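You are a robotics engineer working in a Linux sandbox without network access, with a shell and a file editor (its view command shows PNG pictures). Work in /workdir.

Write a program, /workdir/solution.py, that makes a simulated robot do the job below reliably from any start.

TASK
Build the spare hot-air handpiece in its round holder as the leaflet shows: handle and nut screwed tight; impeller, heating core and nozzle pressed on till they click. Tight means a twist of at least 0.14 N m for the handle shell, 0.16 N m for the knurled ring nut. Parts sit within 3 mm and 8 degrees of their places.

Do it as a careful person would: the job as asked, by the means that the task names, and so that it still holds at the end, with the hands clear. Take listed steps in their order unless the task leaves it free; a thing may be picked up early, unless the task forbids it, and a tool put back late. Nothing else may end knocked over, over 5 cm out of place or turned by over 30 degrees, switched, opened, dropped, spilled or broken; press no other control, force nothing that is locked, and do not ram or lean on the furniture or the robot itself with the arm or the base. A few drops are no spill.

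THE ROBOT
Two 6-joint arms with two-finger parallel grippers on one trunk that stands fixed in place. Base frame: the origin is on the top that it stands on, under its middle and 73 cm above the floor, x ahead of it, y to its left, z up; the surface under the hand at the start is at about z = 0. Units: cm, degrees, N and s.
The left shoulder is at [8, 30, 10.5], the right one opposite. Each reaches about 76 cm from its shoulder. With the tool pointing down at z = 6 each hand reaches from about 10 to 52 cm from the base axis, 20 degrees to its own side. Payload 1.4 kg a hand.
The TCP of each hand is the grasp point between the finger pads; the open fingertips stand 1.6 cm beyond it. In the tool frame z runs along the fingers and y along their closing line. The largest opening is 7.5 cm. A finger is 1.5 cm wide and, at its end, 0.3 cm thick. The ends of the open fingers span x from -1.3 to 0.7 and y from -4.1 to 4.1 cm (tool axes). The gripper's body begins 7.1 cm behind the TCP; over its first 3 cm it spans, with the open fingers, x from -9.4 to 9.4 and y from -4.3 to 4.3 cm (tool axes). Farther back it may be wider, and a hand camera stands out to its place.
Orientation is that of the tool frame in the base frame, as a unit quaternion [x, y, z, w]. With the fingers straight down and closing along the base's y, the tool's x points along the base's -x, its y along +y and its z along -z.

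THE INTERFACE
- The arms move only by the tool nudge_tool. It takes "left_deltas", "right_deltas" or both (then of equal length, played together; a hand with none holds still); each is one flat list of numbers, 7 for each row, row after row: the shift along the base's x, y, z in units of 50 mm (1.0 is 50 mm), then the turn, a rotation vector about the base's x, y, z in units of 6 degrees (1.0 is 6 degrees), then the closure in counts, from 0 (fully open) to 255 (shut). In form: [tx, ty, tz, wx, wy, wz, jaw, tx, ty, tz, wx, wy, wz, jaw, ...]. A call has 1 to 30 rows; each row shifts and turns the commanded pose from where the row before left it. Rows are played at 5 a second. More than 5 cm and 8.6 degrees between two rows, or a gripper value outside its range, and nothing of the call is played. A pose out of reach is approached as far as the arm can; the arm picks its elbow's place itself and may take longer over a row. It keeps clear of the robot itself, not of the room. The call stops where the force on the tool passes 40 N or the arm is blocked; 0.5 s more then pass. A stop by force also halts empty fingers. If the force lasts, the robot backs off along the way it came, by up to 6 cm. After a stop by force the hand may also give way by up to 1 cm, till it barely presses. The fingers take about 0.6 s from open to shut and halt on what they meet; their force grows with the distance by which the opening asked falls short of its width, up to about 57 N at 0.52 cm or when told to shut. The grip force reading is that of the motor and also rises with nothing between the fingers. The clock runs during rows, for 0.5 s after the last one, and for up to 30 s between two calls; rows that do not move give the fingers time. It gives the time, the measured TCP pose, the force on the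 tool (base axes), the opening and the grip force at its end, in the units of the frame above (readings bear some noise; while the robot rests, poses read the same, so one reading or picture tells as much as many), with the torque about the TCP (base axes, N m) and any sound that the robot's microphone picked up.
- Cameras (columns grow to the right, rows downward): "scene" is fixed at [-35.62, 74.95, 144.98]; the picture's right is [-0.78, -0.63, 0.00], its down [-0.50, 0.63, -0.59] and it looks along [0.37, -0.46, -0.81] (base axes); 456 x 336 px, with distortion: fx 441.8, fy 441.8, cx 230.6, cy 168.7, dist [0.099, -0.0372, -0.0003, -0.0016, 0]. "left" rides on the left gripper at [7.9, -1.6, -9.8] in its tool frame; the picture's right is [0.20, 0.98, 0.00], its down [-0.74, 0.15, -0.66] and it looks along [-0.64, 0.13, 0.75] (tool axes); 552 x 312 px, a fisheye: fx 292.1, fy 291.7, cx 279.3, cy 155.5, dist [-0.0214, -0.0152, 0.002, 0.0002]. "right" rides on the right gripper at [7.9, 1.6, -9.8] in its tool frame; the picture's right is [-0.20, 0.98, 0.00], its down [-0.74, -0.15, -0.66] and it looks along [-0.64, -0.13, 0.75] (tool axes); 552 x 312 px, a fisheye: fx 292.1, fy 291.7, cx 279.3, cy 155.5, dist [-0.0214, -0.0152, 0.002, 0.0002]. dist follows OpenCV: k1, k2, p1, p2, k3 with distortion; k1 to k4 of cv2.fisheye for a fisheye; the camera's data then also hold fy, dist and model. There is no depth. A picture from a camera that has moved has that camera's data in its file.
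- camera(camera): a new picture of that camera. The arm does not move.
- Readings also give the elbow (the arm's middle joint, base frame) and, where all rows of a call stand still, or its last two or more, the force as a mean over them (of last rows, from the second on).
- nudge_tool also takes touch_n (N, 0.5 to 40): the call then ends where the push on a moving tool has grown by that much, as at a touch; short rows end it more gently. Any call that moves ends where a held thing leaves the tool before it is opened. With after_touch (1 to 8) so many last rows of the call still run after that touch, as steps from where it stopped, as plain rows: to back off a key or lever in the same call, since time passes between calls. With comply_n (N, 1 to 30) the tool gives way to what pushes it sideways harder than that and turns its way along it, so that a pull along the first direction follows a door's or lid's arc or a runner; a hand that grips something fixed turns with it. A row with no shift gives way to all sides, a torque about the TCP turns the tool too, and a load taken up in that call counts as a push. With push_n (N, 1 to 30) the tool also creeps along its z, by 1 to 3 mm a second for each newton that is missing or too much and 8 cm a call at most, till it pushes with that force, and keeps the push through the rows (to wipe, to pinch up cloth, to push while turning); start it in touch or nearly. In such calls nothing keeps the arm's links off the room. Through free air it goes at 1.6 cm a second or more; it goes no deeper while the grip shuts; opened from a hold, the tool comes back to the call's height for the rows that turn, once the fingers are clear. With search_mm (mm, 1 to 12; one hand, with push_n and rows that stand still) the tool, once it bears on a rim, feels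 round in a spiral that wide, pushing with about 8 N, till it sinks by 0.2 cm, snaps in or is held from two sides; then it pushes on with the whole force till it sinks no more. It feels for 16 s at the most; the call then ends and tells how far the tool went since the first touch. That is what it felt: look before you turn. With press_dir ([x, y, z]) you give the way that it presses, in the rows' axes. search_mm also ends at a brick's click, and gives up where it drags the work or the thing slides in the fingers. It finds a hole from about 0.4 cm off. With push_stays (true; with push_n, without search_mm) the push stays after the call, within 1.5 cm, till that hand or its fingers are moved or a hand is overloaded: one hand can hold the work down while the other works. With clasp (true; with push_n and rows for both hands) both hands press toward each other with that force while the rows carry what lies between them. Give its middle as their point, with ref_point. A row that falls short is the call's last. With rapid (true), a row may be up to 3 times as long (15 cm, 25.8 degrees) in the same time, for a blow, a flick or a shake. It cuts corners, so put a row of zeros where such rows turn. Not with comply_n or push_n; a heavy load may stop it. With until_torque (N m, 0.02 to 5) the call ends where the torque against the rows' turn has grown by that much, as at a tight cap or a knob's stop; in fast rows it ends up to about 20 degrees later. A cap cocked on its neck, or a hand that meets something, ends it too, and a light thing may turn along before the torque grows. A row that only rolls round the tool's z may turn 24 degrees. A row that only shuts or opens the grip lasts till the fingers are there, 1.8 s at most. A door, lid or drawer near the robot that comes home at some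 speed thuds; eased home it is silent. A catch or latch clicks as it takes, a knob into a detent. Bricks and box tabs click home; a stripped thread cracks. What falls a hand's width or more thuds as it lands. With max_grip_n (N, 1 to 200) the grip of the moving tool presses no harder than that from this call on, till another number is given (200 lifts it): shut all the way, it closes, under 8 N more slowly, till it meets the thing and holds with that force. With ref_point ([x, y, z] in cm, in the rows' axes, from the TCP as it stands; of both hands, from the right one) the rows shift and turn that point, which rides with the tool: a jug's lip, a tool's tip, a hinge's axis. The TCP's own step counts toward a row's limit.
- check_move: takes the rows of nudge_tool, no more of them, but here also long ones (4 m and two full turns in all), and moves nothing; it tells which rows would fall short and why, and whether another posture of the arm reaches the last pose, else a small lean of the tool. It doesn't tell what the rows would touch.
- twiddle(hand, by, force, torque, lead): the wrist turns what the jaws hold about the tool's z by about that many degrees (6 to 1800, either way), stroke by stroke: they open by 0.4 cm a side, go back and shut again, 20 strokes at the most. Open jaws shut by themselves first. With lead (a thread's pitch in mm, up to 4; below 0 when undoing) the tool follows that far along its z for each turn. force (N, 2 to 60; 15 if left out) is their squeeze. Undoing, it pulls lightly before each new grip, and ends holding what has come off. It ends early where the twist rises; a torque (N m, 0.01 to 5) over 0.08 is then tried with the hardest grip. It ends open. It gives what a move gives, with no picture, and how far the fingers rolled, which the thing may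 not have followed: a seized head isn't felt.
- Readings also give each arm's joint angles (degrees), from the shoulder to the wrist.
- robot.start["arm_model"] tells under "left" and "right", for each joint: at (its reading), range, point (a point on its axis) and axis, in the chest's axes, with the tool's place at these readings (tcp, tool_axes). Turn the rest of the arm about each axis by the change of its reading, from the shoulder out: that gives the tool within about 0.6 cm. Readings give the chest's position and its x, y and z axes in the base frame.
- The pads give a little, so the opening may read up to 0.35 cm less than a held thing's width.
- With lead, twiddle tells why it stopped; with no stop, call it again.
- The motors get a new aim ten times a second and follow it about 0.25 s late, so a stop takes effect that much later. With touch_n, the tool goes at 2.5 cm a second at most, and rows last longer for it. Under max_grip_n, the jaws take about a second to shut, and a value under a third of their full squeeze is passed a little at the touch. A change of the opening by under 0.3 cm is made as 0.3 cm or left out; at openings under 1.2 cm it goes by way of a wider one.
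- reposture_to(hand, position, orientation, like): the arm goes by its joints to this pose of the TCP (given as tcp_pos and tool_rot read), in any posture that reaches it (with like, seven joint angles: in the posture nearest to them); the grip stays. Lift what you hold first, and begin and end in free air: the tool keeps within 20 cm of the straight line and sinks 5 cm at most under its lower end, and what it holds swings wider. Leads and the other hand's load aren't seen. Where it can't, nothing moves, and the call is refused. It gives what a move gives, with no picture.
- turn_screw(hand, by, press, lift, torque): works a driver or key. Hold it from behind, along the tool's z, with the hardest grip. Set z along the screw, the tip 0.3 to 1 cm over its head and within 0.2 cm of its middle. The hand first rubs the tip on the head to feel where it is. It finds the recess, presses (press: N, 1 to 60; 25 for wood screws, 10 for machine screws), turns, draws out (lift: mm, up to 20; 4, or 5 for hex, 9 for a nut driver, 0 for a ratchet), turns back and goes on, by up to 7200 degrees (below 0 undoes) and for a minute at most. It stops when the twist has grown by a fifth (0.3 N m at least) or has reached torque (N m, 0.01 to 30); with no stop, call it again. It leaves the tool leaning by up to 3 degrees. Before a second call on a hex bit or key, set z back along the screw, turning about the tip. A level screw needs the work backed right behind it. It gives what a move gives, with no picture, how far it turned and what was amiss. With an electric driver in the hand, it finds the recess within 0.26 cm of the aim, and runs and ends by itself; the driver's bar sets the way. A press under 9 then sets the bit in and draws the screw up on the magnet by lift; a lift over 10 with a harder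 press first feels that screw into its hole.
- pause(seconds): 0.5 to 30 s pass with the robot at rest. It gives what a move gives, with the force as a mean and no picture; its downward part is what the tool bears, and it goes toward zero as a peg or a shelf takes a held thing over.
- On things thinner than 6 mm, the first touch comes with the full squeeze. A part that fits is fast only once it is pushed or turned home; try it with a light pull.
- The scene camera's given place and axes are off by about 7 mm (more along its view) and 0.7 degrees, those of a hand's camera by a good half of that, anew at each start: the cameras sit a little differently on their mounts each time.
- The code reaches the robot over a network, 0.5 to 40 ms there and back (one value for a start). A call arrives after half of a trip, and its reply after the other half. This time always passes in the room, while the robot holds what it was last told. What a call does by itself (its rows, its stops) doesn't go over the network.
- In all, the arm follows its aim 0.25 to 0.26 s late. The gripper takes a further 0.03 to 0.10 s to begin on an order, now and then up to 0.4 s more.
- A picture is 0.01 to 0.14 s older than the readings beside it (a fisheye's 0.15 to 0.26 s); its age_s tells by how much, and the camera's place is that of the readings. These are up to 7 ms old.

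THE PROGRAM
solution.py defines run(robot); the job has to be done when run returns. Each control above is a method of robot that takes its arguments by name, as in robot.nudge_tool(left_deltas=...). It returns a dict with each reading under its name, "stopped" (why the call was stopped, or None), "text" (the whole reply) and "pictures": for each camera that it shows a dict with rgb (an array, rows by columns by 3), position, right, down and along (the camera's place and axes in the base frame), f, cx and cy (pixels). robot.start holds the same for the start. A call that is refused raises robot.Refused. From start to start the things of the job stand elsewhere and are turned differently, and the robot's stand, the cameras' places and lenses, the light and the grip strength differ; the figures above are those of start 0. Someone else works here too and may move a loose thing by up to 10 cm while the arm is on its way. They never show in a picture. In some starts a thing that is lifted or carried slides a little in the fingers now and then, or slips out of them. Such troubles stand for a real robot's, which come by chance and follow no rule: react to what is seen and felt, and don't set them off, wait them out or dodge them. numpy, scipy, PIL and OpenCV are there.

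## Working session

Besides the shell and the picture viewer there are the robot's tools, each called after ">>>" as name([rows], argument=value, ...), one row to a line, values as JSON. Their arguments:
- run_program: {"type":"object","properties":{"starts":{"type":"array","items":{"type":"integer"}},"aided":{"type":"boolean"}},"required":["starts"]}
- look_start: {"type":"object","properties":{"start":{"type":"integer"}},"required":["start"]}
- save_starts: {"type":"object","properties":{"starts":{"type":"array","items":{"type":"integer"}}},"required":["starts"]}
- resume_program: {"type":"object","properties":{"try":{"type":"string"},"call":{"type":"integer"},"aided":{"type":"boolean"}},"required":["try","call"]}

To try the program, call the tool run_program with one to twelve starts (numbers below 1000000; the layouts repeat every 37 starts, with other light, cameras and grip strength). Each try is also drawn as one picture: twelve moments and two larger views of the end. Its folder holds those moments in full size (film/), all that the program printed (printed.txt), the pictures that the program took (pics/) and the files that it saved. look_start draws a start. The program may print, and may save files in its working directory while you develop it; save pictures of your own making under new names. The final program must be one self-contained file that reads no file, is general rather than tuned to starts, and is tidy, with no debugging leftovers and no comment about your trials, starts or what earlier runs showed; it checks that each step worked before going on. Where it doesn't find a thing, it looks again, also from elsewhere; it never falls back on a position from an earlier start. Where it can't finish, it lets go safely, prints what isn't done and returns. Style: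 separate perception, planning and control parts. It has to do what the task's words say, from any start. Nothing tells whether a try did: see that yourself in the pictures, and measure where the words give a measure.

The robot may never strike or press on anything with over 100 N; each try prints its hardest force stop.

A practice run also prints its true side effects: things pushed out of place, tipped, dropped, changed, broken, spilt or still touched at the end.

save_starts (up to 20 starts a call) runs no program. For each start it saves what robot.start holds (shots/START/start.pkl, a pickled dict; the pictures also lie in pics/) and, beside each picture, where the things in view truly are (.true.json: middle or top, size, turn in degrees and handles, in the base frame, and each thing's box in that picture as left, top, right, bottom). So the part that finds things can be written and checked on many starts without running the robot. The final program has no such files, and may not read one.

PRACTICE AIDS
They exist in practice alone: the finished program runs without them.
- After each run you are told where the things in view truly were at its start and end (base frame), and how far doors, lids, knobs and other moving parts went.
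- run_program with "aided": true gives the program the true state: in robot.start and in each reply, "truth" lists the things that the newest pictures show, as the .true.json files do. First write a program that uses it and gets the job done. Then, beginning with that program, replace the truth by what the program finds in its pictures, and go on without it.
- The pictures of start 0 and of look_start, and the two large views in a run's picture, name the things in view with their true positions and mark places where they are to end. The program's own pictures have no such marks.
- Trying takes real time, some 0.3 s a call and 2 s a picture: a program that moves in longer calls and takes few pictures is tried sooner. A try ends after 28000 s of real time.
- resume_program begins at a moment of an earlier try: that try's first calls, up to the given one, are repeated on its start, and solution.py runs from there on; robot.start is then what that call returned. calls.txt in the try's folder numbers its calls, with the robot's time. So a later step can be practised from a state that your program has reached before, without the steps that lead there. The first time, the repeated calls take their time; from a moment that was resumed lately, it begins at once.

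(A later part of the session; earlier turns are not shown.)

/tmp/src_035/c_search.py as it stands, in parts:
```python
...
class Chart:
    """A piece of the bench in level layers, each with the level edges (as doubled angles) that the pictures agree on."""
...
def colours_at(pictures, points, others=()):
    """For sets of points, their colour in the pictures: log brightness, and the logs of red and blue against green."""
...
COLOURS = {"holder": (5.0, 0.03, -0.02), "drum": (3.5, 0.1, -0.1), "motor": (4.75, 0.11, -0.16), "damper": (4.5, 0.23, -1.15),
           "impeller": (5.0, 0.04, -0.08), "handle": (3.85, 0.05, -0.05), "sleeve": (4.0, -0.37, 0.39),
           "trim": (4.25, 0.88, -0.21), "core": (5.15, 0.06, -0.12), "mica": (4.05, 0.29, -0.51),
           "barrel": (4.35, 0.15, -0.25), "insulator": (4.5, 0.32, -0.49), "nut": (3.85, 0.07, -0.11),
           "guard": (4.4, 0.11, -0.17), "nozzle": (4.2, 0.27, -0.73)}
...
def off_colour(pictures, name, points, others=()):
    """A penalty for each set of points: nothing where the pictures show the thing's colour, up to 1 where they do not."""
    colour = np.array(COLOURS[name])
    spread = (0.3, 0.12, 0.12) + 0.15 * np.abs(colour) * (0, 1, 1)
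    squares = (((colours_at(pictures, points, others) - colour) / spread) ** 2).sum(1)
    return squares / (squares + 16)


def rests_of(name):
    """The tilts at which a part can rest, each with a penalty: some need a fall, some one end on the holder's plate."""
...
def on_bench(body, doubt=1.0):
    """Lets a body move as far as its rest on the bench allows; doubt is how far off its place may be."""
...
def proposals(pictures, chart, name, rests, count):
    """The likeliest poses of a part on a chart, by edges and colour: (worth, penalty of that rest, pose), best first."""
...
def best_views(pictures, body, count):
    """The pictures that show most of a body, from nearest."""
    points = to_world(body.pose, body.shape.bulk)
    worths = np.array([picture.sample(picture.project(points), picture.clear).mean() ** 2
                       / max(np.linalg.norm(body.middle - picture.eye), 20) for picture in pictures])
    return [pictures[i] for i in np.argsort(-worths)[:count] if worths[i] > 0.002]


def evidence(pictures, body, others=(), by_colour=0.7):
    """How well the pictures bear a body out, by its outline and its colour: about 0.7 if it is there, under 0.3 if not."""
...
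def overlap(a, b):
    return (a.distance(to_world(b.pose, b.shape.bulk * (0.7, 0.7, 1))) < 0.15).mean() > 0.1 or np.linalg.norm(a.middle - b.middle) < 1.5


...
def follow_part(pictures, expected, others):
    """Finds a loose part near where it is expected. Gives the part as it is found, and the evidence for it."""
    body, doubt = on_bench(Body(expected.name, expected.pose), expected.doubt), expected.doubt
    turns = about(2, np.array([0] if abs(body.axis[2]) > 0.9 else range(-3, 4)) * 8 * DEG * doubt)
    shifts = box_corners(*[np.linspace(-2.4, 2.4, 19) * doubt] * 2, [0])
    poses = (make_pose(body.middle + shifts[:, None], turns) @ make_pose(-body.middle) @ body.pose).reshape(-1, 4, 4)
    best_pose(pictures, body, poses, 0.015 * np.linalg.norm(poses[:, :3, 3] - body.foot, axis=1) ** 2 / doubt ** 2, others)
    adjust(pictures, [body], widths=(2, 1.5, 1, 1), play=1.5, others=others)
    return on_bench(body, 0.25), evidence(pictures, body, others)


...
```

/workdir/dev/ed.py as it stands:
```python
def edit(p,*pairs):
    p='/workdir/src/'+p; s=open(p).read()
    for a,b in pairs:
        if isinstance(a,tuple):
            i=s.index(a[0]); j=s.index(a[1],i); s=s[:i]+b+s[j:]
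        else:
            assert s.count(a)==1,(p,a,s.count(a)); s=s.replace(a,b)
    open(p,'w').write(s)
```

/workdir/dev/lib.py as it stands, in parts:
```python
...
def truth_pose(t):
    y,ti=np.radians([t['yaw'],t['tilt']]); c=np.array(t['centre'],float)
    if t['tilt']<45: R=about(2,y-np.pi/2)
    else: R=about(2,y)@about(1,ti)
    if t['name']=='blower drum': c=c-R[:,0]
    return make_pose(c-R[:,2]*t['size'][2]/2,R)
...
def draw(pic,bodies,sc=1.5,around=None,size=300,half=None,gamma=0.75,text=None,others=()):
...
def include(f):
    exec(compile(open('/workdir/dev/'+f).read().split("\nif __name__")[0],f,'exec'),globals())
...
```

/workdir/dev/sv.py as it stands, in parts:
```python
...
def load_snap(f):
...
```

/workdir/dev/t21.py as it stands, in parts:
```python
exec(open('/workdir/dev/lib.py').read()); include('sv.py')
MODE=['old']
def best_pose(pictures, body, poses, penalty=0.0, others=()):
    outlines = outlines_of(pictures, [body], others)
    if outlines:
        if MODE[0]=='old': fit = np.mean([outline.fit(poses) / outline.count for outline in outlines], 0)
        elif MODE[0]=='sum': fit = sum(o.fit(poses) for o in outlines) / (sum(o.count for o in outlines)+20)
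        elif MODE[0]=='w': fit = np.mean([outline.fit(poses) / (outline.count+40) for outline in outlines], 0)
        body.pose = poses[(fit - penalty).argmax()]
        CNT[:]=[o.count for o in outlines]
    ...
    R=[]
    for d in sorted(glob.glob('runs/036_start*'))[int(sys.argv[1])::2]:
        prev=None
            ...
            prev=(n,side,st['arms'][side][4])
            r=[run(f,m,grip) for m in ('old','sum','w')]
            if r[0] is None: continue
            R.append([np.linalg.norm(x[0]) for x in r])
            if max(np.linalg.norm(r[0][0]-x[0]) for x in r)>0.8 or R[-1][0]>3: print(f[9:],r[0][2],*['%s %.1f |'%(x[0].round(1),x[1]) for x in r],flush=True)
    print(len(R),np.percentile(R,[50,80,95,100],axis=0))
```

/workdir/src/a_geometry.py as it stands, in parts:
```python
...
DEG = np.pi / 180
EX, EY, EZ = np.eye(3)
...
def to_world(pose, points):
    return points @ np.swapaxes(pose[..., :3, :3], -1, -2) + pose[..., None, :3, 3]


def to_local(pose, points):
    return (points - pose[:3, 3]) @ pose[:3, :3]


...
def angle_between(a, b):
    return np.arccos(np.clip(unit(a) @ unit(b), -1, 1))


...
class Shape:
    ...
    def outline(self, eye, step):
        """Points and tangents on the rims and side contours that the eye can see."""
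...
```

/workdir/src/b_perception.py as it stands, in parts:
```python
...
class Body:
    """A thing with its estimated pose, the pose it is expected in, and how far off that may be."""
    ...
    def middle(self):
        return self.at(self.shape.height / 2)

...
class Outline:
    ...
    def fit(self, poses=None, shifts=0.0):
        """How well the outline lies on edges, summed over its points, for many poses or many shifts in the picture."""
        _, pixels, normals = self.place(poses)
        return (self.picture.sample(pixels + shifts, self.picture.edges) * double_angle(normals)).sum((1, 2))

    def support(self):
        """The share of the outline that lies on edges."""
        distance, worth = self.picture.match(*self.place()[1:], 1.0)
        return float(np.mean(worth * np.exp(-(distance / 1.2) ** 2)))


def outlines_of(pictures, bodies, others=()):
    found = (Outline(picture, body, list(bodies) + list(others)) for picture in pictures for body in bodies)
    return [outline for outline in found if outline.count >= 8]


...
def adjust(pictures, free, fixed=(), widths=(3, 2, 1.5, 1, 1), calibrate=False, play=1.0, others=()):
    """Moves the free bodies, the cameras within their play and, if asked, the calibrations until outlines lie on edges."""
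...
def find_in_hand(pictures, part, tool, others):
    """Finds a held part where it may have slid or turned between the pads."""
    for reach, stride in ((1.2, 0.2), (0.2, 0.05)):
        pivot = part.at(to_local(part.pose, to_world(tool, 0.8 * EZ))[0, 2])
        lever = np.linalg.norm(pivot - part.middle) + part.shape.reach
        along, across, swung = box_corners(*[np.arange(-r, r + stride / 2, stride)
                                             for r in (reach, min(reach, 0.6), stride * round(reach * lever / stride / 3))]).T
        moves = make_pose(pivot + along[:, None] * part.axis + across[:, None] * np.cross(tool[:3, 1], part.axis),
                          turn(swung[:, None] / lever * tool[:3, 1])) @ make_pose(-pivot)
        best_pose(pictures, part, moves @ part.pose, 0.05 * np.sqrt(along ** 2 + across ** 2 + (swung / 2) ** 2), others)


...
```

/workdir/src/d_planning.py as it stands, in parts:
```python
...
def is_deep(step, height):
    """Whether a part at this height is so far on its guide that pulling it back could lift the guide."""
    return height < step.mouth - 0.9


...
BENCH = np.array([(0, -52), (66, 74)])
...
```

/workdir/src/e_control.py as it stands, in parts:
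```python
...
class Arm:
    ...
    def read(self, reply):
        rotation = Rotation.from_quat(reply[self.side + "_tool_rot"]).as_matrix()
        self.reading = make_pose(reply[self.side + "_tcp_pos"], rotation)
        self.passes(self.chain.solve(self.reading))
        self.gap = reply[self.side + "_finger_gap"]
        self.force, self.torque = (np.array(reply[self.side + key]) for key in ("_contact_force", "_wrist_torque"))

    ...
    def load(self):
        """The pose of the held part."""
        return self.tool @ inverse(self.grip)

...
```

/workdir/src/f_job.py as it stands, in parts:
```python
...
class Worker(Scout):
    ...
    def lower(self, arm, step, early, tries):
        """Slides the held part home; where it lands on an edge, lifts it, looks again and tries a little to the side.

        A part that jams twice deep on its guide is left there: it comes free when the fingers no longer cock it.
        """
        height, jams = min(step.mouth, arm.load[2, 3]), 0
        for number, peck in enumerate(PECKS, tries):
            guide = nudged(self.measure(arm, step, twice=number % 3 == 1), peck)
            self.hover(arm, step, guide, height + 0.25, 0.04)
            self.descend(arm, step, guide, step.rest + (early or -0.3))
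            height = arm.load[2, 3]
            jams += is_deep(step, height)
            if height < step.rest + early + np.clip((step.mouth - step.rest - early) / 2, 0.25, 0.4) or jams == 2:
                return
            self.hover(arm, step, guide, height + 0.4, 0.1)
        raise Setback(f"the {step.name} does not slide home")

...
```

```bash
cd /workdir && sed -n 1,330p src/d_planning.py
```

```text
# ======================================================================================================================
# Planning: the leaflet's steps, grips, viewpoints and routes
# ======================================================================================================================

# Heights of a part's foot: at its mouth it begins to slide on or into its guide, at its rest it stops by itself,
# and at its seat it is home.
Step = namedtuple("Step", "name guide mouth rest seat finish")
STEPS = [
    Step("drum", "holder", 2.8, 0.8, 0.8, None),
    Step("motor", "drum", 2.3, 1.2, 1.2, None),
    Step("damper", "motor", 5.2, 2.2, 2.2, None),
    Step("impeller", "motor", 6.4, 5.42, 5.3, "click"),
    Step("handle", "drum", 4.8, 4.35, 3.85, "screw"),
    Step("sleeve", "handle", 16.05, 8.42, 8.42, None),
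    Step("trim", "handle", 16.05, 13.42, 13.42, None),
    Step("core", "handle", 16.95, 16.2, 16.05, "click"),
    Step("mica", "core", 22.45, 17.05, 17.05, None),
    Step("barrel", "mica", 22.05, 16.05, 16.05, None),
    Step("insulator", "barrel", 23.45, 16.3, 16.3, None),
    Step("nut", "barrel", 23.45, 15.45, 14.97, "screw"),
    Step("guard", "barrel", 23.45, 17.68, 17.68, None),
    Step("nozzle", "barrel", 23.45, 23.2, 22.27, "click"),
]
# The stretch of each part's height where the pads may take it.
WALLS = {"drum": (0, 3.15), "motor": (0, 3.95), "damper": (0, 2.8), "impeller": (0, 1.4), "handle": (4.8, 12.1),
         "sleeve": (0, 5), "trim": (0, 1.2), "core": (1.1, 6.3), "mica": (0, 5), "barrel": (0.3, 7.4),
         "insulator": (0, 0.8), "nut": (0, 2.45), "guard": (0, 3.2), "nozzle": (0, 1.35)}
SKEWS, ROLLS = np.array([0, 16, -16, 32, -32, 46, -46]) * DEG, np.array([0, 7.5]) * DEG
JOINT_ROOM, FINGER_ROOM, RELEASE_ROOM, BACK_OFF, HOVER = 4 * DEG, 0.8, 0.35, 5.0, 1.0
LONGEST_LEVER, REGRIP_COST, RELAY_COST = 14, 9, 8

# An arm, its grip, how it comes at the part, and where it brings it. early is None for a relay on the bench,
# else how far above its rest on the stack the part is let go.
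Transfer = namedtuple("Transfer", "cost side grip skew gap goal early")


def width_of(name):
    return 2 * SHAPES[name].radius_at(np.mean(WALLS[name]) - 0.1, np.mean(WALLS[name]) + 0.1)


def open_gap(name, room=FINGER_ROOM):
    return min(width_of(name) + 2 * room, OPEN_GAP)


class World:
    """All that the arms must keep clear of: the bench, the fixtures, the loose parts and what is built so far."""

    def __init__(self):
        self.loose, self.built, self.fixtures = {}, {}, []
        self.mishaps = []  # the arms and tool poses with which the present step has gone wrong

    @property
    def bodies(self):
        return list(self.built.values()) + list(self.loose.values())

    @property
    def top(self):
        return max(body.at(body.shape.height)[2] for body in self.built.values())

    def build(self, step, height):
        """Notes that the step's part is on the stack with its foot at this height."""
        guide = self.built[step.guide]
        body = Body(step.name, make_pose(np.r_[guide.foot[:2], height], self.built["holder"].pose[:3, :3]))
        self.built[step.name] = body.expect([0.03, 0.03, 0.04], 0.25 * DEG, 2 * DEG if step.name == "drum" else 1e-3, parent=guide)
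        return body

    def distance(self, points, without=(), horizon=3.0):
        """How far points are from the nearest thing; beyond the horizon, things are not looked for."""
        flat = points.reshape(-1, 3)
        columns, distance = flat.T.copy(), np.minimum(flat[:, 2], horizon)
        low, high = columns.min(1) - horizon, columns.max(1) + horizon
        for thing in [body for body in self.bodies if body.name not in without] + self.fixtures:
            first, last = thing.bounds
            if (first < high).all() and (last > low).all():
                near = np.flatnonzero((columns[1] > first[1] - horizon) & (columns[1] < last[1] + horizon))
                for i in (0, 2):
                    near = near[np.abs(columns[i, near] - (first[i] + last[i]) / 2) < (last[i] - first[i]) / 2 + horizon]
                distance[near] = np.minimum(distance[near], thing.distance(flat[near]))
        return distance.reshape(points.shape[:-1])


class Skin:
    """Points on a hand, in tool axes, in patches; each patch needs a least room."""

    def __init__(self, side, gap):
        pieces = [(to_world(frame, hull.skin), need) for frame in finger_frames(gap)
                  for hull, need in ((FINGER_TIP, 0.12), (FINGER_ROOT, 0.3))]
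        pieces += [(hull.skin, 0.7) for hull in (HAND_BODY, HAND_WRIST, CAMERA_STALK, CAMERA_HEAD[side])]
        patches = []
        while pieces:
            points, need = pieces.pop()
            if len(points) > 16:
                pieces += [(half, need) for half in np.array_split(points[points[:, np.ptp(points, axis=0).argmax()].argsort()], 2)]
            else:
                spans = np.linalg.norm(points[:, None] - points, axis=2).max(1)
                patches.append((np.resize(points, (16, 3)), need, points[spans.argmin()], spans.min()))
        self.points, self.needs, self.middles, self.radii = (np.array(column) for column in zip(*patches))

    def room(self, world, tools, least, enough, without=()):
        """The room at each patch for many tool poses: exact between least and enough, if no other patch has less."""
        apart = world.distance(to_world(tools, self.middles), without, (self.radii + enough).max())
        unsure = (apart - self.radii < enough) & (apart >= least).all(1, keepdims=True)
        pose, patch = np.nonzero(unsure)
        if len(pose):
            apart[unsure] = world.distance(to_world(tools[pose], self.points[patch]), without, np.max(enough)).min(1)
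        return np.minimum(apart, enough)


@functools.lru_cache(None)
def hand_skin(side, gap):
    return Skin(side, gap)


def hand_spheres(tools, side):
    y = CAMERA_MOUNT[side][1, 3]
    return to_world(tools, np.array([(-4.4, 0, -18), (-4.4, 0, -13), (8, y, -10.6), (3, 0, -11), (-1, 0, 0)] + [
        (x, s * y, z) for x, y, z in ((-1.5, 2.8, -8), (-7, 2.8, -8), (-2, 3, -3.5), (0, 2, 0)) for s in (1, -1)]))


def arm_spheres(calibration, q):
    frames = calibration.frames(q)
    return np.concatenate([link_spheres(frames), hand_spheres(frames[..., 6, :, :], calibration.side)], -2)


def arms_apart(spheres, other):
    """The room between an arm (many postures) and the spheres of the other arm."""
    squares = (spheres ** 2).sum(-1)[..., None] + (other ** 2).sum(-1) - 2 * spheres @ other.T
    return np.sqrt(np.maximum(squares.min((-1, -2)), 0)) - 2 * LINK_RADIUS


# The robot keeps its hands out of these rounded boxes: the arms' footings, the trunk, and the other arm where it rises.
GUARDED = [(Block(make_pose((x, y, 0)), half), rounding) for y in (30, -30)
           for x, half, rounding in ((6.2, (1.1, 8.4, 4.3), 2.2), (4.8, (1.4, 2.8, 5.8), 3.4))]
GUARDED.append((Block(make_pose(), (0, 0, 8.5)), 4.0))
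OTHER_ARM = {side: (Block(make_pose((5.5, y, 0)), (0.7, 0.7, 26)), 5.0) for side, y in zip(SIDES, (-30, 30))}
UPPER_ARM_RADIUS, BODY_DOUBT = 4.1, 0.6


@functools.lru_cache(None)
def guarded_hand(side, gap):
    """Points on a hand, and the room that the robot keeps round each of them toward its own body."""
    pieces = [(to_world(frame, points), 0.8) for frame in finger_frames(gap) for points in (FINGER_TIP.corners, FINGER_ROOT.skin[::3])]
    pieces += [(HAND_BODY.skin[::2], 0), (HAND_WRIST.skin[::2], -1.1), (CAMERA_HEAD[side].corners, -0.4)]
    return np.vstack([points for points, _ in pieces]), np.concatenate([np.full(len(points), room) for points, room in pieces])


def body_room(calibration, q, gap):
    """How much nearer the hand could come to the robot's own body before the robot, going by its readings, holds it back."""
    frames, (skin, kept) = calibration.chain.frames(q), guarded_hand(calibration.side, round(gap))
    room = np.full(len(q), 3.0)
    near = hand_spheres(frames[:, 6], calibration.side)[..., 0].min(1) < 20
    points, (shoulder, elbow) = to_world(frames[near, 6], skin), np.moveaxis(frames[near, 1:3, None, :3, 3], 1, 0)
    along = np.clip(((points - shoulder) * unit(elbow - shoulder)).sum(2, keepdims=True), 0, None)
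    apart = np.linalg.norm(points - shoulder - along * unit(elbow - shoulder), axis=2) - UPPER_ARM_RADIUS
    for block, rounding in GUARDED + [OTHER_ARM[calibration.side]]:
        close = (np.abs(points[..., 1] - block.pose[1, 3]) < block.half[1] + rounding + 4) & (points[..., 0] < 15)
        apart[close] = np.minimum(apart[close], block.distance(points[close]) - rounding)
    room[near] = np.minimum((apart - kept).min(1), 3.0)
    return room


def posture_cost(calibration, tools, gap=OPEN_GAP):
    """What it costs to hold these tool poses: infinite out of reach, little with all joints far from their ends."""
    q = calibration.solve(tools)
    room = np.minimum(calibration.chain.room(q), 78 * DEG - np.abs(q[:, 4]))
    near = np.full(len(q), -np.inf)
    near[room > JOINT_ROOM] = body_room(calibration, q[room > JOINT_ROOM], gap)
    cost = (np.maximum(16 * DEG - room, 0) / (8 * DEG)) ** 2 + (q[:, 4] / (50 * DEG)) ** 2 + (q[:, 5] / (140 * DEG)) ** 2
    return np.where(near > -BODY_DOUBT, cost + 2.5 * np.maximum(1.8 - near, 0) ** 2, np.inf)


def press_cost(calibration, tools):
    """What it costs to press straight down in these poses: infinite where the wrist would give way too far."""
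    chain, q = calibration.chain, calibration.solve(tools)
    levers = chain.levers(q, EZ)
    at_wrist = np.linalg.norm(levers[..., 3:], axis=-1)
    possible = (chain.room(q + 26 * levers / chain.STIFFNESS) > DEG) & (at_wrist < LONGEST_LEVER)
    return np.where(possible, 15 * chain.softness(q, EZ), np.inf)


def link_room(world, frames):
    """The room round the links that stand clear of the robot's footing."""
    return world.distance(link_spheres(frames)[:, 5:], horizon=LINK_RADIUS + 3.6).min(1) - LINK_RADIUS


def crowding_cost(world, calibration, tools, gap, without):
    """What it costs to have the hand at these poses: infinite where the arm is in touch with something, nothing in the open."""
    skin = hand_skin(calibration.side, round(gap, 1))
    ratio = (skin.room(world, tools, skin.needs, 3 * skin.needs, without) / skin.needs).min(1)
    free = ratio >= 1
    if free.any():
        ratio[free] = np.minimum(ratio[free], link_room(world, calibration.frames(calibration.solve(tools[free]))) / 1.2)
    return np.where(ratio >= 1, 0.6 * (3 - ratio) ** 2, np.inf)


def backed_off(tools, distance):
    return shifted(tools, -distance * tools[..., :3, 2])


def on_finger(points, margin):
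    """Whether points (tool axes), seen along the closing line, lie within the fingers' outline grown by margin."""
    x, z = points[..., 0], points[..., 2]
    return (z < 1.56 + margin) & (x < 0.58 + margin) & (x > -0.67 - 0.855 * (1.55 - z) - 1.3 * margin)


@functools.lru_cache(None)
def grips_of(name):
    """Tool poses in the part's frame that pinch its wall, and their costs: less for a longer line of contact."""
    shape, (low, high) = Shape(PROFILES[name]), WALLS[name]
    wall = np.arange(low + 0.025, high, 0.05)[:, None] * EZ
    wider = [(x * np.sqrt(r * r - width_of(name) ** 2 / 4), 0, h) for h in np.arange(0, shape.height, 0.1)
             for r in [shape.radius_at(h - 0.05, h + 0.05)] if r > width_of(name) / 2 + 0.15 for x in (-1, 0, 1)]
    heights = np.arange(high - 0.6, max(low - 1.0, -0.1), -0.4 if high - low < 4.5 else -0.8)
    pitches, depths = np.r_[0:91:10, 105, 120, 140], np.linspace(0.5, 1.25, 2 if high - low > 1.3 else 4)
    hand = hand_skin("left", round(open_gap(name), 1))
    grips, costs = [], []
    for pitch, height, depth in itertools.product(np.unique([pitches, -pitches]), heights, depths):
        grip = make_pose(rotation=about(1, -pitch * DEG) @ TOOL_DOWN) @ make_pose(-depth * EZ)
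        grip = shifted(grip, (height - to_world(grip, FINGER_TIP.corners[:2])[:, 2].min()) * EZ)
        lines = [to_local(grip, wall + error * EX) for error in (-0.15, 0.15)]
        contact = 0.05 * min((on_finger(line, 0) & (line[:, 2] > -1)).sum() for line in lines)
        clear = not (wider and on_finger(to_local(grip, np.array(wider)), 0.3).any())
        if contact >= 0.3 and clear and (shape.distance(to_world(grip, hand.points)).T > 1.3 * hand.needs).all():
            grips.append(grip)
            costs.append(3 * max(1.5 - contact, 0) ** 2 + 0.3 * abs(pitch) / 90)
    return np.array(grips), np.array(costs)


@functools.lru_cache(None)
def clear_grips(name):
    """For each grip and spin, whether the hand keeps clear of what stands out from the part."""
    block, tools = SHAPES[name].block, SPINS @ grips_of(name)[0][:, None]
    if block is None:
        return np.ones(tools.shape[:2], bool)
    points = np.vstack([hand_skin("left", round(gap, 1)).points.reshape(-1, 3) for gap in (width_of(name), open_gap(name))])
    return np.array([block.distance(to_world(row, points)).min(1) > 0.7 for row in tools])


def mishap_cost(world, side, tools):
    """What it costs to try again what has gone wrong."""
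    return sum(6 * np.exp(-(((tools - tool) * (1.7, 1.7, 1.7, 0.3)) ** 2).sum((-1, -2)))
               for arm, tool in world.mishaps if arm == side)


def path_cost(world, calibration, mask, stations, without=()):
    """The cost of passing these (tool poses, opening) stations, for the entries of the mask; no opening: reach only."""
    posture, crowding = np.where(mask, 0.0, np.inf), np.zeros(mask.shape)
    for tools, gap in stations:
        left = np.isfinite(posture + crowding)
        posture[left] = np.maximum(posture[left], posture_cost(calibration, tools[left], stations[0][1]))
        left = np.isfinite(posture + crowding)
        if gap is not None and left.any():
            crowding[left] = np.maximum(crowding[left], crowding_cost(world, calibration, tools[left], gap, without))
    return posture + crowding + mishap_cost(world, calibration.side, stations[0][0])


def bench_costs(world, calibration, name, tools, gap, mask=True):
    """The cost of taking a part from the bench, or setting it down, at each of these tool poses."""
    mask = mask & (tools[..., 2, 2] < -0.5) & (np.abs(tools[..., 2, 1]) < 0.3)
    stations = [(tools, gap), (backed_off(tools, 2), gap), (backed_off(tools, BACK_OFF), gap), (shifted(tools, 4 * EZ), None)]
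    return path_cost(world, calibration, mask, stations, [name]) + 6 * tools[..., 2, 1] ** 2


def skewed(tools, skew):
    """Tool poses turned about the upright through their fingertips. Closing there turns a lying part into the grip."""
    tips = backed_off(tools, -0.8)[..., :3, 3]
    return make_pose(tips, about(2, skew)) @ make_pose(-tips) @ tools


def pick_costs(world, calibration, body, mask):
    """For each grip and spin, the cost of taking a part from the bench, and the (skew, roll, opening) to come at it with."""
    name, lying = body.name, abs(body.axis[2]) < 0.6
    ways, costs = [], []
    for skew, roll, room in itertools.product(SKEWS if lying else [0], ROLLS if lying else [0], (FINGER_ROOM, 0.5)):
        gap = min(open_gap(name, room) / np.cos(skew) + 2.5 * abs(np.tan(skew)), OPEN_GAP)
        extra = 12 * (skew != 0) + 20 * abs(skew) + 3 * (roll != 0) + 12 * (FINGER_ROOM - room)
        tools = skewed(body.pose @ make_pose(rotation=about(2, roll)) @ SPINS @ grips_of(name)[0][:, None], skew)
        costs.append(extra + bench_costs(world, calibration, name, tools, gap, mask & (np.min(costs or [np.inf], 0) > extra + 2)))
        ways.append((skew, roll, gap))
    return np.min(costs, 0), np.array(ways)[np.argmin(costs, 0)]


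def rest_pose(world, step):
    return shifted(world.built["holder"].pose, step.rest * EZ)


def release_heights(step):
    """How far above its rest a part may be let go, to slide down the rest of its guide by itself."""
    depth = step.mouth - step.rest
    return [0] + [height for height in (0.3, 0.6, 1.0, 1.5, 2.5, 3.5) if height < min(0.7 * depth, depth - 0.6)]


def is_deep(step, height):
    """Whether a part at this height is so far on its guide that pulling it back could lift the guide."""
    return height < step.mouth - 0.9


def stays_put(step):
    """Whether a part stays straight on its guide when it is let go before it is home."""
    return step.mouth - step.rest > 0.5 or step.finish == "screw"


def place_costs(world, calibration, step, mask):
    """For each grip and spin, the cost of putting the part on the stack, and how far above its rest it is let go."""
    width, gap = width_of(step.name), open_gap(step.name, RELEASE_ROOM)
    tools = rest_pose(world, step) @ SPINS @ grips_of(step.name)[0][:, None]
    regrip = pressing = np.zeros(tools.shape[:2])
    if step.finish == "click":
        regrip = regrip + (REGRIP_COST if stays_put(step) else np.inf)
        pressing = np.minimum(press_cost(calibration, tools), regrip)
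    above = shifted(tools, (world.top + HOVER - step.rest) * EZ)
    base = path_cost(world, calibration, mask & np.isfinite(pressing), [(above, width), (shifted(above, 0.7 * EZ), None)],
                     without=[step.name])
    best, early = np.full(base.shape, np.inf), np.zeros(base.shape)
    for height in release_heights(step):
        low, extra = shifted(tools, height * EZ), 2.5 * height + (regrip if height else pressing)
        stations = [(low, width), (shifted(low, -0.25 * EZ), gap), (backed_off(low, 2), gap), (backed_off(low, BACK_OFF), gap),
                    (shifted(low, (above - low)[..., :3, 3] / 2), width)]
        cost = extra + np.maximum(base, path_cost(world, calibration, best > base + extra, stations, without=[step.name]))
        early, best = np.where(cost < best, height, early), np.minimum(cost, best)
    return best, early


def release_height(world, calibration, step, tool, planned):
    """Where to let go of a part, from the tool pose that would hold it at its rest as it now sits in the hand; or None."""
    skin = hand_skin(calibration.side, round(open_gap(step.name, RELEASE_ROOM), 1))
    for height in release_heights(step):
        tools = shifted(tool, np.linspace(height, step.mouth + 0.6 - step.rest, 4)[:, None] * EZ)
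```

```bash
cd /workdir && rm -rf /tmp/src_036 && cp -r src /tmp/src_036 && python - <<'EOF'
exec(open('dev/ed.py').read())
edit('b_perception.py',('''        fit = np.mean([outline.fit(poses) / outline.count for outline in outlines], 0)
        body.pose''','''        fit = np.average([outline.fit(poses) / outline.count for outline in outlines], 0,
                         [outline.count / (outline.count + 40) for outline in outlines])
        body.pose'''),
('''best_pose(pictures, part, moves @ part.pose, 0.05 * np''','''best_pose(pictures, part, moves @ part.pose, 0.08 * np'''))
edit('f_job.py',('''            jams += is_deep(step, height)
            if height < step.rest + early + np.clip((step.mouth - step.rest - early) / 2, 0.25, 0.4) or jams == 2:
''','''            jams += is_deep(step, height)
            aside = not is_deep(step, height) and np.linalg.norm(to_local(guide, arm.load[:3, 3])[:2]) > 0.33
            if height < step.rest + early + np.clip((step.mouth - step.rest - early) / 2, 0.25, 0.4) and not aside or jams == 2:
'''))
EOF
python - <<'EOF'
s=open('/workdir/dev/t21.py').read()
s=s.replace("MODE=['old']\n","MODE=['old']\nnew_best=best_pose\n").replace("    outlines = outlines_of(pictures, [body], others)\n    if outlines:\n        if MODE","    if MODE[0]=='new': return new_best(pictures,body,poses,penalty,others)\n    penalty=penalty*5/8\n    outlines = outlines_of(pictures, [body], others)\n    if outlines:\n        if MODE").replace("('old','sum','w')","('old','w','new')").replace("036_start","03[56]_start").replace("r[0][2],","[int(c) for c in r[0][2]],").replace(" or R[-1][0]>3","")
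open('/workdir/dev/t21.py','w').write(s)
EOF
export OMP_NUM_THREADS=1 OPENBLAS_NUM_THREADS=1
(timeout 570 python dev/t21.py 0 > /tmp/o0 2>&1 &) ; timeout 570 python dev/t21.py 1 > /tmp/o1 2>&1; sleep 5; cat /tmp/o0 /tmp/o1
```

```text
start8/s0135_meas_motor.pkl [89, 14] [-5.3  0.4  5.2] 6.2 | [-0.5 -0.5  1.4] 2.1 | [-0.5 -0.5  1.4] 2.1 |
start14/s0145_meas_motor.pkl [81, 14] [-1.1 -0.2  3.6] 3.3 | [-1.6 -0.8  0.8] 1.1 | [-1.6 -0.8  0.8] 1.1 |
start14/s0165_meas_motor.pkl [83, 11] [0.9 2.3 4.5] 11.7 | [-0.7  0.4  0.1] 4.3 | [0.5 2.  3.5] 8.4 |
start18/s0150_meas_motor.pkl [84, 14] [-0.7  0.2  7.2] 1.5 | [-1.  -0.1 -0.2] 2.2 | [-1.  -0.1 -0.2] 2.2 |
start18/s0167_meas_motor.pkl [64, 10] [ 5.5  6.  -8.7] 8.9 | [-4.2 -3.1  5.6] 10.4 | [-4.8 -3.5  6.4] 10.7 |
start18/s0203_meas_motor.pkl [79, 17] [ 8.5 -0.8  2.5] 9.1 | [10.9 -0.9 -8.9] 5.6 | [11.3 -1.  -8.9] 3.9 |
start18/s1026_meas_nozzle.pkl [78, 25] [-0.9  0.1  1.4] 5.1 | [0.4 0.2 1.5] 7.0 | [0.4 0.2 1.5] 7.0 |
start11/s0788_meas_nut.pkl [176, 44] [-0.9 -0.4  0.3] 4.4 | [-0.6 -0.3 -0.8] 0.3 | [-0.6 -0.3 -0.8] 0.3 |
start11/s1039_meas_nozzle.pkl [82, 23] [-0.6  0.4 -1. ] 0.6 | [ 0.1  0.  -1.2] 0.8 | [ 0.1  0.  -1.2] 0.8 |
start7/s0545_meas_mica.pkl [105, 36] [-1.  -2.   0.1] 4.3 | [ 0.6 -0.6  0.7] 1.6 | [ 0.6 -0.6  0.7] 1.6 |
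start10/s0150_meas_motor.pkl [85, 16] [-3.5 -2.5  7.1] 9.4 | [-0.6  0.  -0.3] 2.8 | [-0.6 -0.  -0.1] 2.9 |
start15/s0615_meas_barrel.pkl [121, 82] [-1.5  0.   2.4] 1.5 | [-1.4 -0.   3.2] 1.1 | [-1.4 -0.   3.2] 1.1 |
start53/s0740_meas_nut.pkl [174, 53] [-0.2  0.2  0.4] 3.4 | [-1.6  2.3  0.6] 2.7 | [-1.6  2.3  0.6] 2.7 |
start53/s0961_meas_nozzle.pkl [79, 33] [0.8 1.4 0.1] 2.1 | [-0.3 -0.1  0.4] 1.5 | [0.8 1.4 0.1] 2.1 |
329 [[1.18 1.17 1.18]
 [1.79 1.77 1.78]
 [2.91 2.87 2.87]
 [8.3  5.74 5.74]]
```

```bash
cd /workdir && cat > dev/t22.py <<'EOF'
exec(open('/workdir/dev/lib.py').read()); include('sv.py')
import collections
D=collections.defaultdict(list)
for f in sorted(glob.glob('runs/03[3-6]_start*/s*_take_*.pkl')):
    st,cal,pics,W=load_snap(f); n,pose=st['body']
    if n in W.built: continue
    b=Body(n,pose); T=st['truth'].get(n)
    others=[o for o in W.bodies if o.name!=n]
    os_=outlines_of(pics,[b],others)
    if not os_: print(f,'none'); continue
    col=colours_at(pics,to_world(b.pose,b.shape.bulk)[None],others)[0]
    oc=off_colour(pics,n,to_world(b.pose,b.shape.bulk)[None],others)[0]
    sup=os_[0].support()
    D[n].append((sup-0.7*oc,sup,oc,*col,f[5:22]))
for n,v in D.items():
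    v.sort(); A=np.array([x[:6] for x in v])
    print(n,len(v),'worth',np.percentile(A[:,0],[0,10,50]).round(2),'col med',np.median(A[:,3:],0).round(2),'sd',A[:,3:].std(0).round(2),'table',COLOURS[n])
    for x in v[:4]:
        if x[0]<0.36: print('      ',np.round(x[:6],2),x[6])
EOF
export OMP_NUM_THREADS=1 OPENBLAS_NUM_THREADS=1; python dev/t22.py
```

```text
drum 29 worth [-0.41  0.36  0.49] col med [ 3.22  0.08 -0.07] sd [0.32 0.09 0.05] table (3.5, 0.1, -0.1)
       [-0.41  0.01  0.6   4.62 -0.32 -0.23] 035_start13/s0078
       [ 0.36  0.49  0.19  2.94  0.14 -0.14] 036_start0/s0078_
       [ 0.36  0.45  0.13  3.04  0.05 -0.08] 033_start6/s0078_
motor 28 worth [0.38 0.44 0.54] col med [ 4.45  0.13 -0.17] sd [0.15 0.04 0.04] table (4.75, 0.11, -0.16)
damper 25 worth [0.38 0.45 0.57] col med [ 4.31  0.25 -1.17] sd [0.23 0.04 0.05] table (4.5, 0.23, -1.15)
impeller 27 worth [0.56 0.59 0.72] col med [ 4.63  0.05 -0.07] sd [0.27 0.04 0.04] table (5.0, 0.04, -0.08)
nozzle 76 worth [0.17 0.46 0.55] col med [ 4.08  0.28 -0.76] sd [0.16 0.05 0.07] table (4.2, 0.27, -0.73)
       [ 0.17  0.18  0.02  4.27  0.29 -0.63] 036_start18/s0963
       [ 0.28  0.33  0.07  4.12  0.39 -0.9 ] 036_start14/s0955
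       [ 0.35  0.39  0.05  4.26  0.38 -0.88] 035_start3/s0877_
handle 26 worth [0.4  0.46 0.54] col med [ 3.7   0.03 -0.03] sd [0.26 0.05 0.06] table (3.85, 0.05, -0.05)
sleeve 25 worth [0.49 0.52 0.6 ] col med [ 3.74 -0.37  0.4 ] sd [0.16 0.05 0.04] table (4.0, -0.37, 0.39)
trim 28 worth [-0.41  0.29  0.42] col med [ 3.57  1.03 -0.2 ] sd [0.31 0.38 0.05] table (4.25, 0.88, -0.21)
       [-0.41  0.03  0.63  4.29 -0.43 -0.15] 035_start7/s0398_
       [-0.39  0.04  0.62  4.47 -0.38 -0.18] 036_start53/s0452
       [ 0.29  0.54  0.37  3.44  1.21 -0.3 ] 036_start15/s0446
       [ 0.3   0.55  0.36  3.38  1.03 -0.17] 035_start8/s0402_
core 33 worth [-0.19  0.62  0.71] col med [ 5.07  0.07 -0.12] sd [0.24 0.07 0.05] table (5.15, 0.06, -0.12)
       [-0.19  0.1   0.41  4.37 -0.21 -0.17] 035_start16/s1018
mica 24 worth [0.61 0.66 0.71] col med [ 3.89  0.38 -0.6 ] sd [0.16 0.04 0.08] table (4.05, 0.29, -0.51)
barrel 24 worth [0.52 0.56 0.68] col med [ 4.25  0.17 -0.27] sd [0.12 0.07 0.04] table (4.35, 0.15, -0.25)
insulator 30 worth [0.03 0.24 0.42] col med [ 3.78  0.53 -0.64] sd [0.22 0.06 0.08] table (4.5, 0.32, -0.49)
       [ 0.03  0.07  0.05  4.58  0.28 -0.32] 035_start4/s0692_
       [ 0.13  0.48  0.5   3.46  0.59 -0.72] 036_start15/s0669
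       [ 0.23  0.53  0.43  3.61  0.57 -0.71] 036_start15/s0647
       [ 0.24  0.47  0.33  3.8   0.55 -0.61] 036_start18/s0725
nut 24 worth [0.41 0.42 0.49] col med [ 3.31  0.11 -0.13] sd [0.13 0.05 0.04] table (3.85, 0.07, -0.11)
guard 25 worth [-0.15  0.48  0.61] col med [ 3.99  0.09 -0.19] sd [0.18 0.1  0.04] table (4.4, 0.11, -0.17)
       [-0.15  0.12  0.38  4.5  -0.32 -0.16] 036_start16/s0906
```

```bash
cd /workdir && python - <<'EOF'
exec(open('dev/ed.py').read())
edit('c_search.py',('''    return on_bench(body, 0.25), evidence(pictures, body, others)''','''    return on_bench(body, 0.25), evidence(pictures, body, others, 0.35)'''))
EOF
cat dev/lib.py | head -45; grep -E "survey|nozzle" runs/036_start15/log.txt | cut -c1-260 | head -20; ls runs/036_start15/*survey*; cat > dev/t23.py <<'EOF'
exec(open('/workdir/dev/lib.py').read()); include('sv.py')
st,cal,pics,W=load_snap(sys.argv[1]); n=sys.argv[2]
print(st['truth'][n], W.built['holder'].foot)
known=[b for b in W.bodies if b.name!=n]
c=np.array(st['truth'][n]['centre'])
chart=Chart(pics,BENCH[0],BENCH[1])
ims=[]
for w,pen,pose in proposals(pics,chart,n,rests_of(n),12):
    b=on_bench(Body(n,pose)); views=best_views(pics,b,6); adjust(views,[b],widths=(3,2,1.5,1),play=0,others=[])
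    print('%.2f %.2f'%(w,pen),b.middle.round(1),'tilt %.0f'%(angle_between(b.axis,EZ)/DEG),'ev %.2f %.2f'%(evidence(views,b,[]),evidence(views,b,known)),'d %.1f'%np.linalg.norm(b.middle-c),[o.name for o in known if overlap(o,b)])
    if np.linalg.norm(b.middle-c)<2.5 and len(ims)<3: ims.append(np.hstack([draw(p,[b],around=b.middle,half=4,size=220) for p in (views+views)[:6]]))
if not ims:
    b=Body(n,truth_pose(st['truth'][n])); ims.append(np.hstack([draw(p,[b],around=b.middle,half=4,size=220) for p in best_views(pics,b,6)]))
cv2.imwrite('/tmp/a.png',np.vstack(ims))
EOF
export OMP_NUM_THREADS=1 OPENBLAS_NUM_THREADS=1; python dev/t23.py 'runs/036_start15/*survey*' nozzle
```

```text
import glob, pickle, sys
for _f in sorted(glob.glob('/workdir/src/[a-e]_*.py')): exec(compile(open(_f).read(),_f,'exec'))
np.set_printoptions(precision=2,suppress=True,linewidth=200)
LONG={'drum':'blower drum','motor':'blower motor','damper':'yellow damper ring','impeller':'white impeller','handle':'handle shell','sleeve':'blue grip sleeve','trim':'red trim ring','core':'ceramic heating core','mica':'mica sleeve','barrel':'steel barrel','insulator':'orange insulating ring','nut':'knurled ring nut','guard':'perforated heat guard','nozzle':'brass nozzle'}
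SHORT={v:k for k,v in LONG.items()}
def truth_pose(t):
    y,ti=np.radians([t['yaw'],t['tilt']]); c=np.array(t['centre'],float)
    if t['tilt']<45: R=about(2,y-np.pi/2)
    else: R=about(2,y)@about(1,ti)
    if t['name']=='blower drum': c=c-R[:,0]
    return make_pose(c-R[:,2]*t['size'][2]/2,R)
def grid(ims,nc):
    h=max(i.shape[0] for i in ims); w=max(i.shape[1] for i in ims)
    ims=[np.pad(i,((0,h-i.shape[0]),(0,w-i.shape[1]),(0,0))) for i in ims]
    while len(ims)%nc: ims.append(np.zeros_like(ims[0]))
    return np.vstack([np.hstack(ims[i:i+nc]) for i in range(0,len(ims),nc)])
def draw(pic,bodies,sc=1.5,around=None,size=300,half=None,gamma=0.75,text=None,others=()):
    if around is None: M=np.array([[-sc,0,551*sc],[0,-sc,311*sc]]); wh=(int(552*sc),int(312*sc))
    else:
        uv=pic.project(around); sc=size/2/(half*292/np.linalg.norm(around-pic.eye)); M=np.array([[-sc,0,uv[0]*sc+size/2],[0,-sc,uv[1]*sc+size/2]]); wh=(size,size)
    im=cv2.warpAffine((255*(pic.rgb[...,::-1]/255.)**gamma).astype('u1'),M,wh,flags=cv2.INTER_CUBIC)
    for k,o in enumerate(outlines_of([pic],bodies,others)):
        col=(255,0,255) if o.body is bodies[0] else (255,255,0)
        for u in o.place()[1]: cv2.circle(im,tuple(((M[:,:2]@u+M[:,2])*16).astype(int)),12,col,-1,cv2.LINE_AA,4)
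    if text: cv2.putText(im,text,(3,14),0,0.5,(0,255,255),1)
    return im
def include(f):
    exec(compile(open('/workdir/dev/'+f).read().split("\nif __name__")[0],f,'exec'),globals())
def plot(series,w=500,h=220,title='',x=None):
    im=np.full((h,w,3),255,'u1'); S=[np.asarray(s,float) for s in series]
    lo=min(np.nanmin(s) for s in S); hi=max(np.nanmax(s) for s in S)+1e-9
    cols=[(0,0,220),(0,150,0),(220,0,0),(0,150,200),(150,0,150),(100,100,100)]
    Y=lambda v:h-10-(v-lo)/(hi-lo)*(h-30)
    cv2.line(im,(0,int(Y(0))),(w,int(Y(0))),(200,200,200))
    for s,c in zip(S,cols*3):
        xx=np.arange(len(s)) if x is None else np.asarray(x)
        P=np.c_[5+(xx-xx.min())/(np.ptp(xx)+1e-9)*(w-10),Y(s)]
        cv2.polylines(im,[(P*16).astype('i4')],False,c,1,cv2.LINE_AA,4)
    cv2.putText(im,'%s [%.2f, %.2f]'%(title,lo,hi),(3,13),0,0.45,(0,0,0),1); return im
74 t=106 w=284 survey holder [32.81 14.49 -0.01] missing ['nozzle'] furniture 8
1029 t=1420 w=1032 HEIGHT nozzle z 23.41 tilt 0.5/115 err [ 27.8  78.  241.6] | rel [-0.2  0.4] sup [-1.   -1.    0.28  0.71] play [0.  0.1] exp 23.20 worth 0.23
1036 t=1445 w=1040 HEIGHT nozzle z 23.66 tilt 0.1/115 err [ 26.   77.9 244.1] | rel [0.4 0.1] sup [0.19 0.71 0.13 0.5  0.23 0.72] play [0.1 0.1 0.2] exp 23.20 worth 0.11
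1036 t=1445 w=1040 SETBACK the nozzle is not on the stack @ ['finish', 'height_on_stack']
1042 t=1459 w=1047 found nozzle z 1.95 tilt 115.9/115 err [-0.4  3.5  0.5] [30.06  7.05  1.15]
1042 t=1459 w=1049 PLAN nozzle cost 29.3 left early None skew 0 from [30.  7.  1.] tool [-0.04  0.06 -1.  ] -> [-0.03  0.05 -1.  ] to [25. -1.  2.]
1046 t=1471 w=1053 take nozzle z 1.93 tilt 115.1/115 err [-0.5  3.6  0.5] moved [ 0.   0.1 -0.2  0.6  0.5  0.2] worth 0.58
1063 t=1490 w=1064 PLAN nozzle cost 20.7 left early None skew 0 from [24.  1.  1.] tool [ 0.36 -0.63 -0.69] -> [ 0.56  0.32 -0.77] to [23.  0.  1.]
1066 t=1495 w=1065 take nozzle z 1.99 tilt 116.4/115 err [ 1.5 -0.   0.7] moved [ 3.3 -4.5  0.   0.   0.1  0.2] worth 0.60
1083 t=1515 TRUTH-MOVED nozzle [23.8, 0.1, 2.4] -> [22.6, -0.5, 1.9] tilt 28 0 last seen call 1082
1084 t=1518 w=1075 PLAN nozzle cost 9.5 left early 0.0 skew 0 from [23. -0.  2.] tool [ 0.32 -0.56 -0.77] -> [ 0.62 -0.16 -0.77] to [33. 14. 23.]
1087 t=1524 w=1077 take nozzle z -0.00 tilt 0.0/0 err [ 0.7  0.6 -0.5] moved [-1.3 -3.9 -0.   0.  -0.  -0. ] worth 0.47
1099 t=1542 w=1091 measure nozzle z 24.84 tilt 1.8/1 err [-2.5  5.3 -0.1] | rel [-0.6  0.2] sup [0.5  0.59 0.57 0.58] play [0.2 0.1]
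1106 t=1546 w=1097 measure nozzle z 23.74 tilt 0.7/1 err [-3.6  5.8 -1.1] | rel [ 0.3 -0.1] sup [0.54 0.62 0.57 0.55] play [0.3 0.1]
1124 t=1566 w=1121 HEIGHT nozzle z 22.22 tilt 0.7/0 err [-2.8  5.9 -0.3] | rel [-0.4  0.2] sup [0.54 0.6  0.54 0.33] play [0.2 0.1] exp 22.27 worth 0.54
1124 t=1566 w=1121 done nozzle
END ['nozzle'] 14 t=1575 w=1123
runs/036_start15/s0074_survey.pkl
{'name': 'brass nozzle', 'centre': [30.1, 6.7, 1.1], 'size': [3.1, 3.1, 3.7], 'yaw': 120.0, 'tilt': 115, 'foot_top_z': [-1.0, 3.3]} [32.81 14.49 -0.01]
0.39 0.00 [ 33.7 -15.9   1.8] tilt 0 ev 0.36 0.34 d 22.9 ['insulator']
0.33 0.06 [ 18.4 -45.1   1.6] tilt 136 ev -0.00 -0.00 d 53.1 []
0.31 0.06 [14.8 30.2  1.6] tilt 137 ev 0.24 0.31 d 28.0 ['damper']
0.30 0.00 [29.9  7.   1.2] tilt 116 ev 0.29 0.29 d 0.4 []
0.30 0.06 [ 20.7 -44.9   1.6] tilt 136 ev -0.04 -0.04 d 52.5 []
0.27 0.00 [31.4  6.5  1.1] tilt 116 ev 0.27 0.27 d 1.3 []
0.25 0.06 [31.1  6.8  1.4] tilt 128 ev 0.20 0.20 d 1.0 []
0.24 0.06 [ 24.3 -45.1   1.6] tilt 134 ev 0.03 0.03 d 52.1 []
0.24 0.00 [16.8 33.   1.2] tilt 116 ev 0.20 0.20 d 29.4 ['damper']
0.24 0.06 [ 5.  -0.   1.6] tilt 133 ev 0.12 0.12 d 26.0 []
0.23 0.06 [12.6  2.8  1.6] tilt 134 ev 0.14 0.09 d 18.0 ['mica']
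0.21 0.00 [11.9  2.7  1.9] tilt 0 ev 0.22 0.14 d 18.7 ['mica']
```

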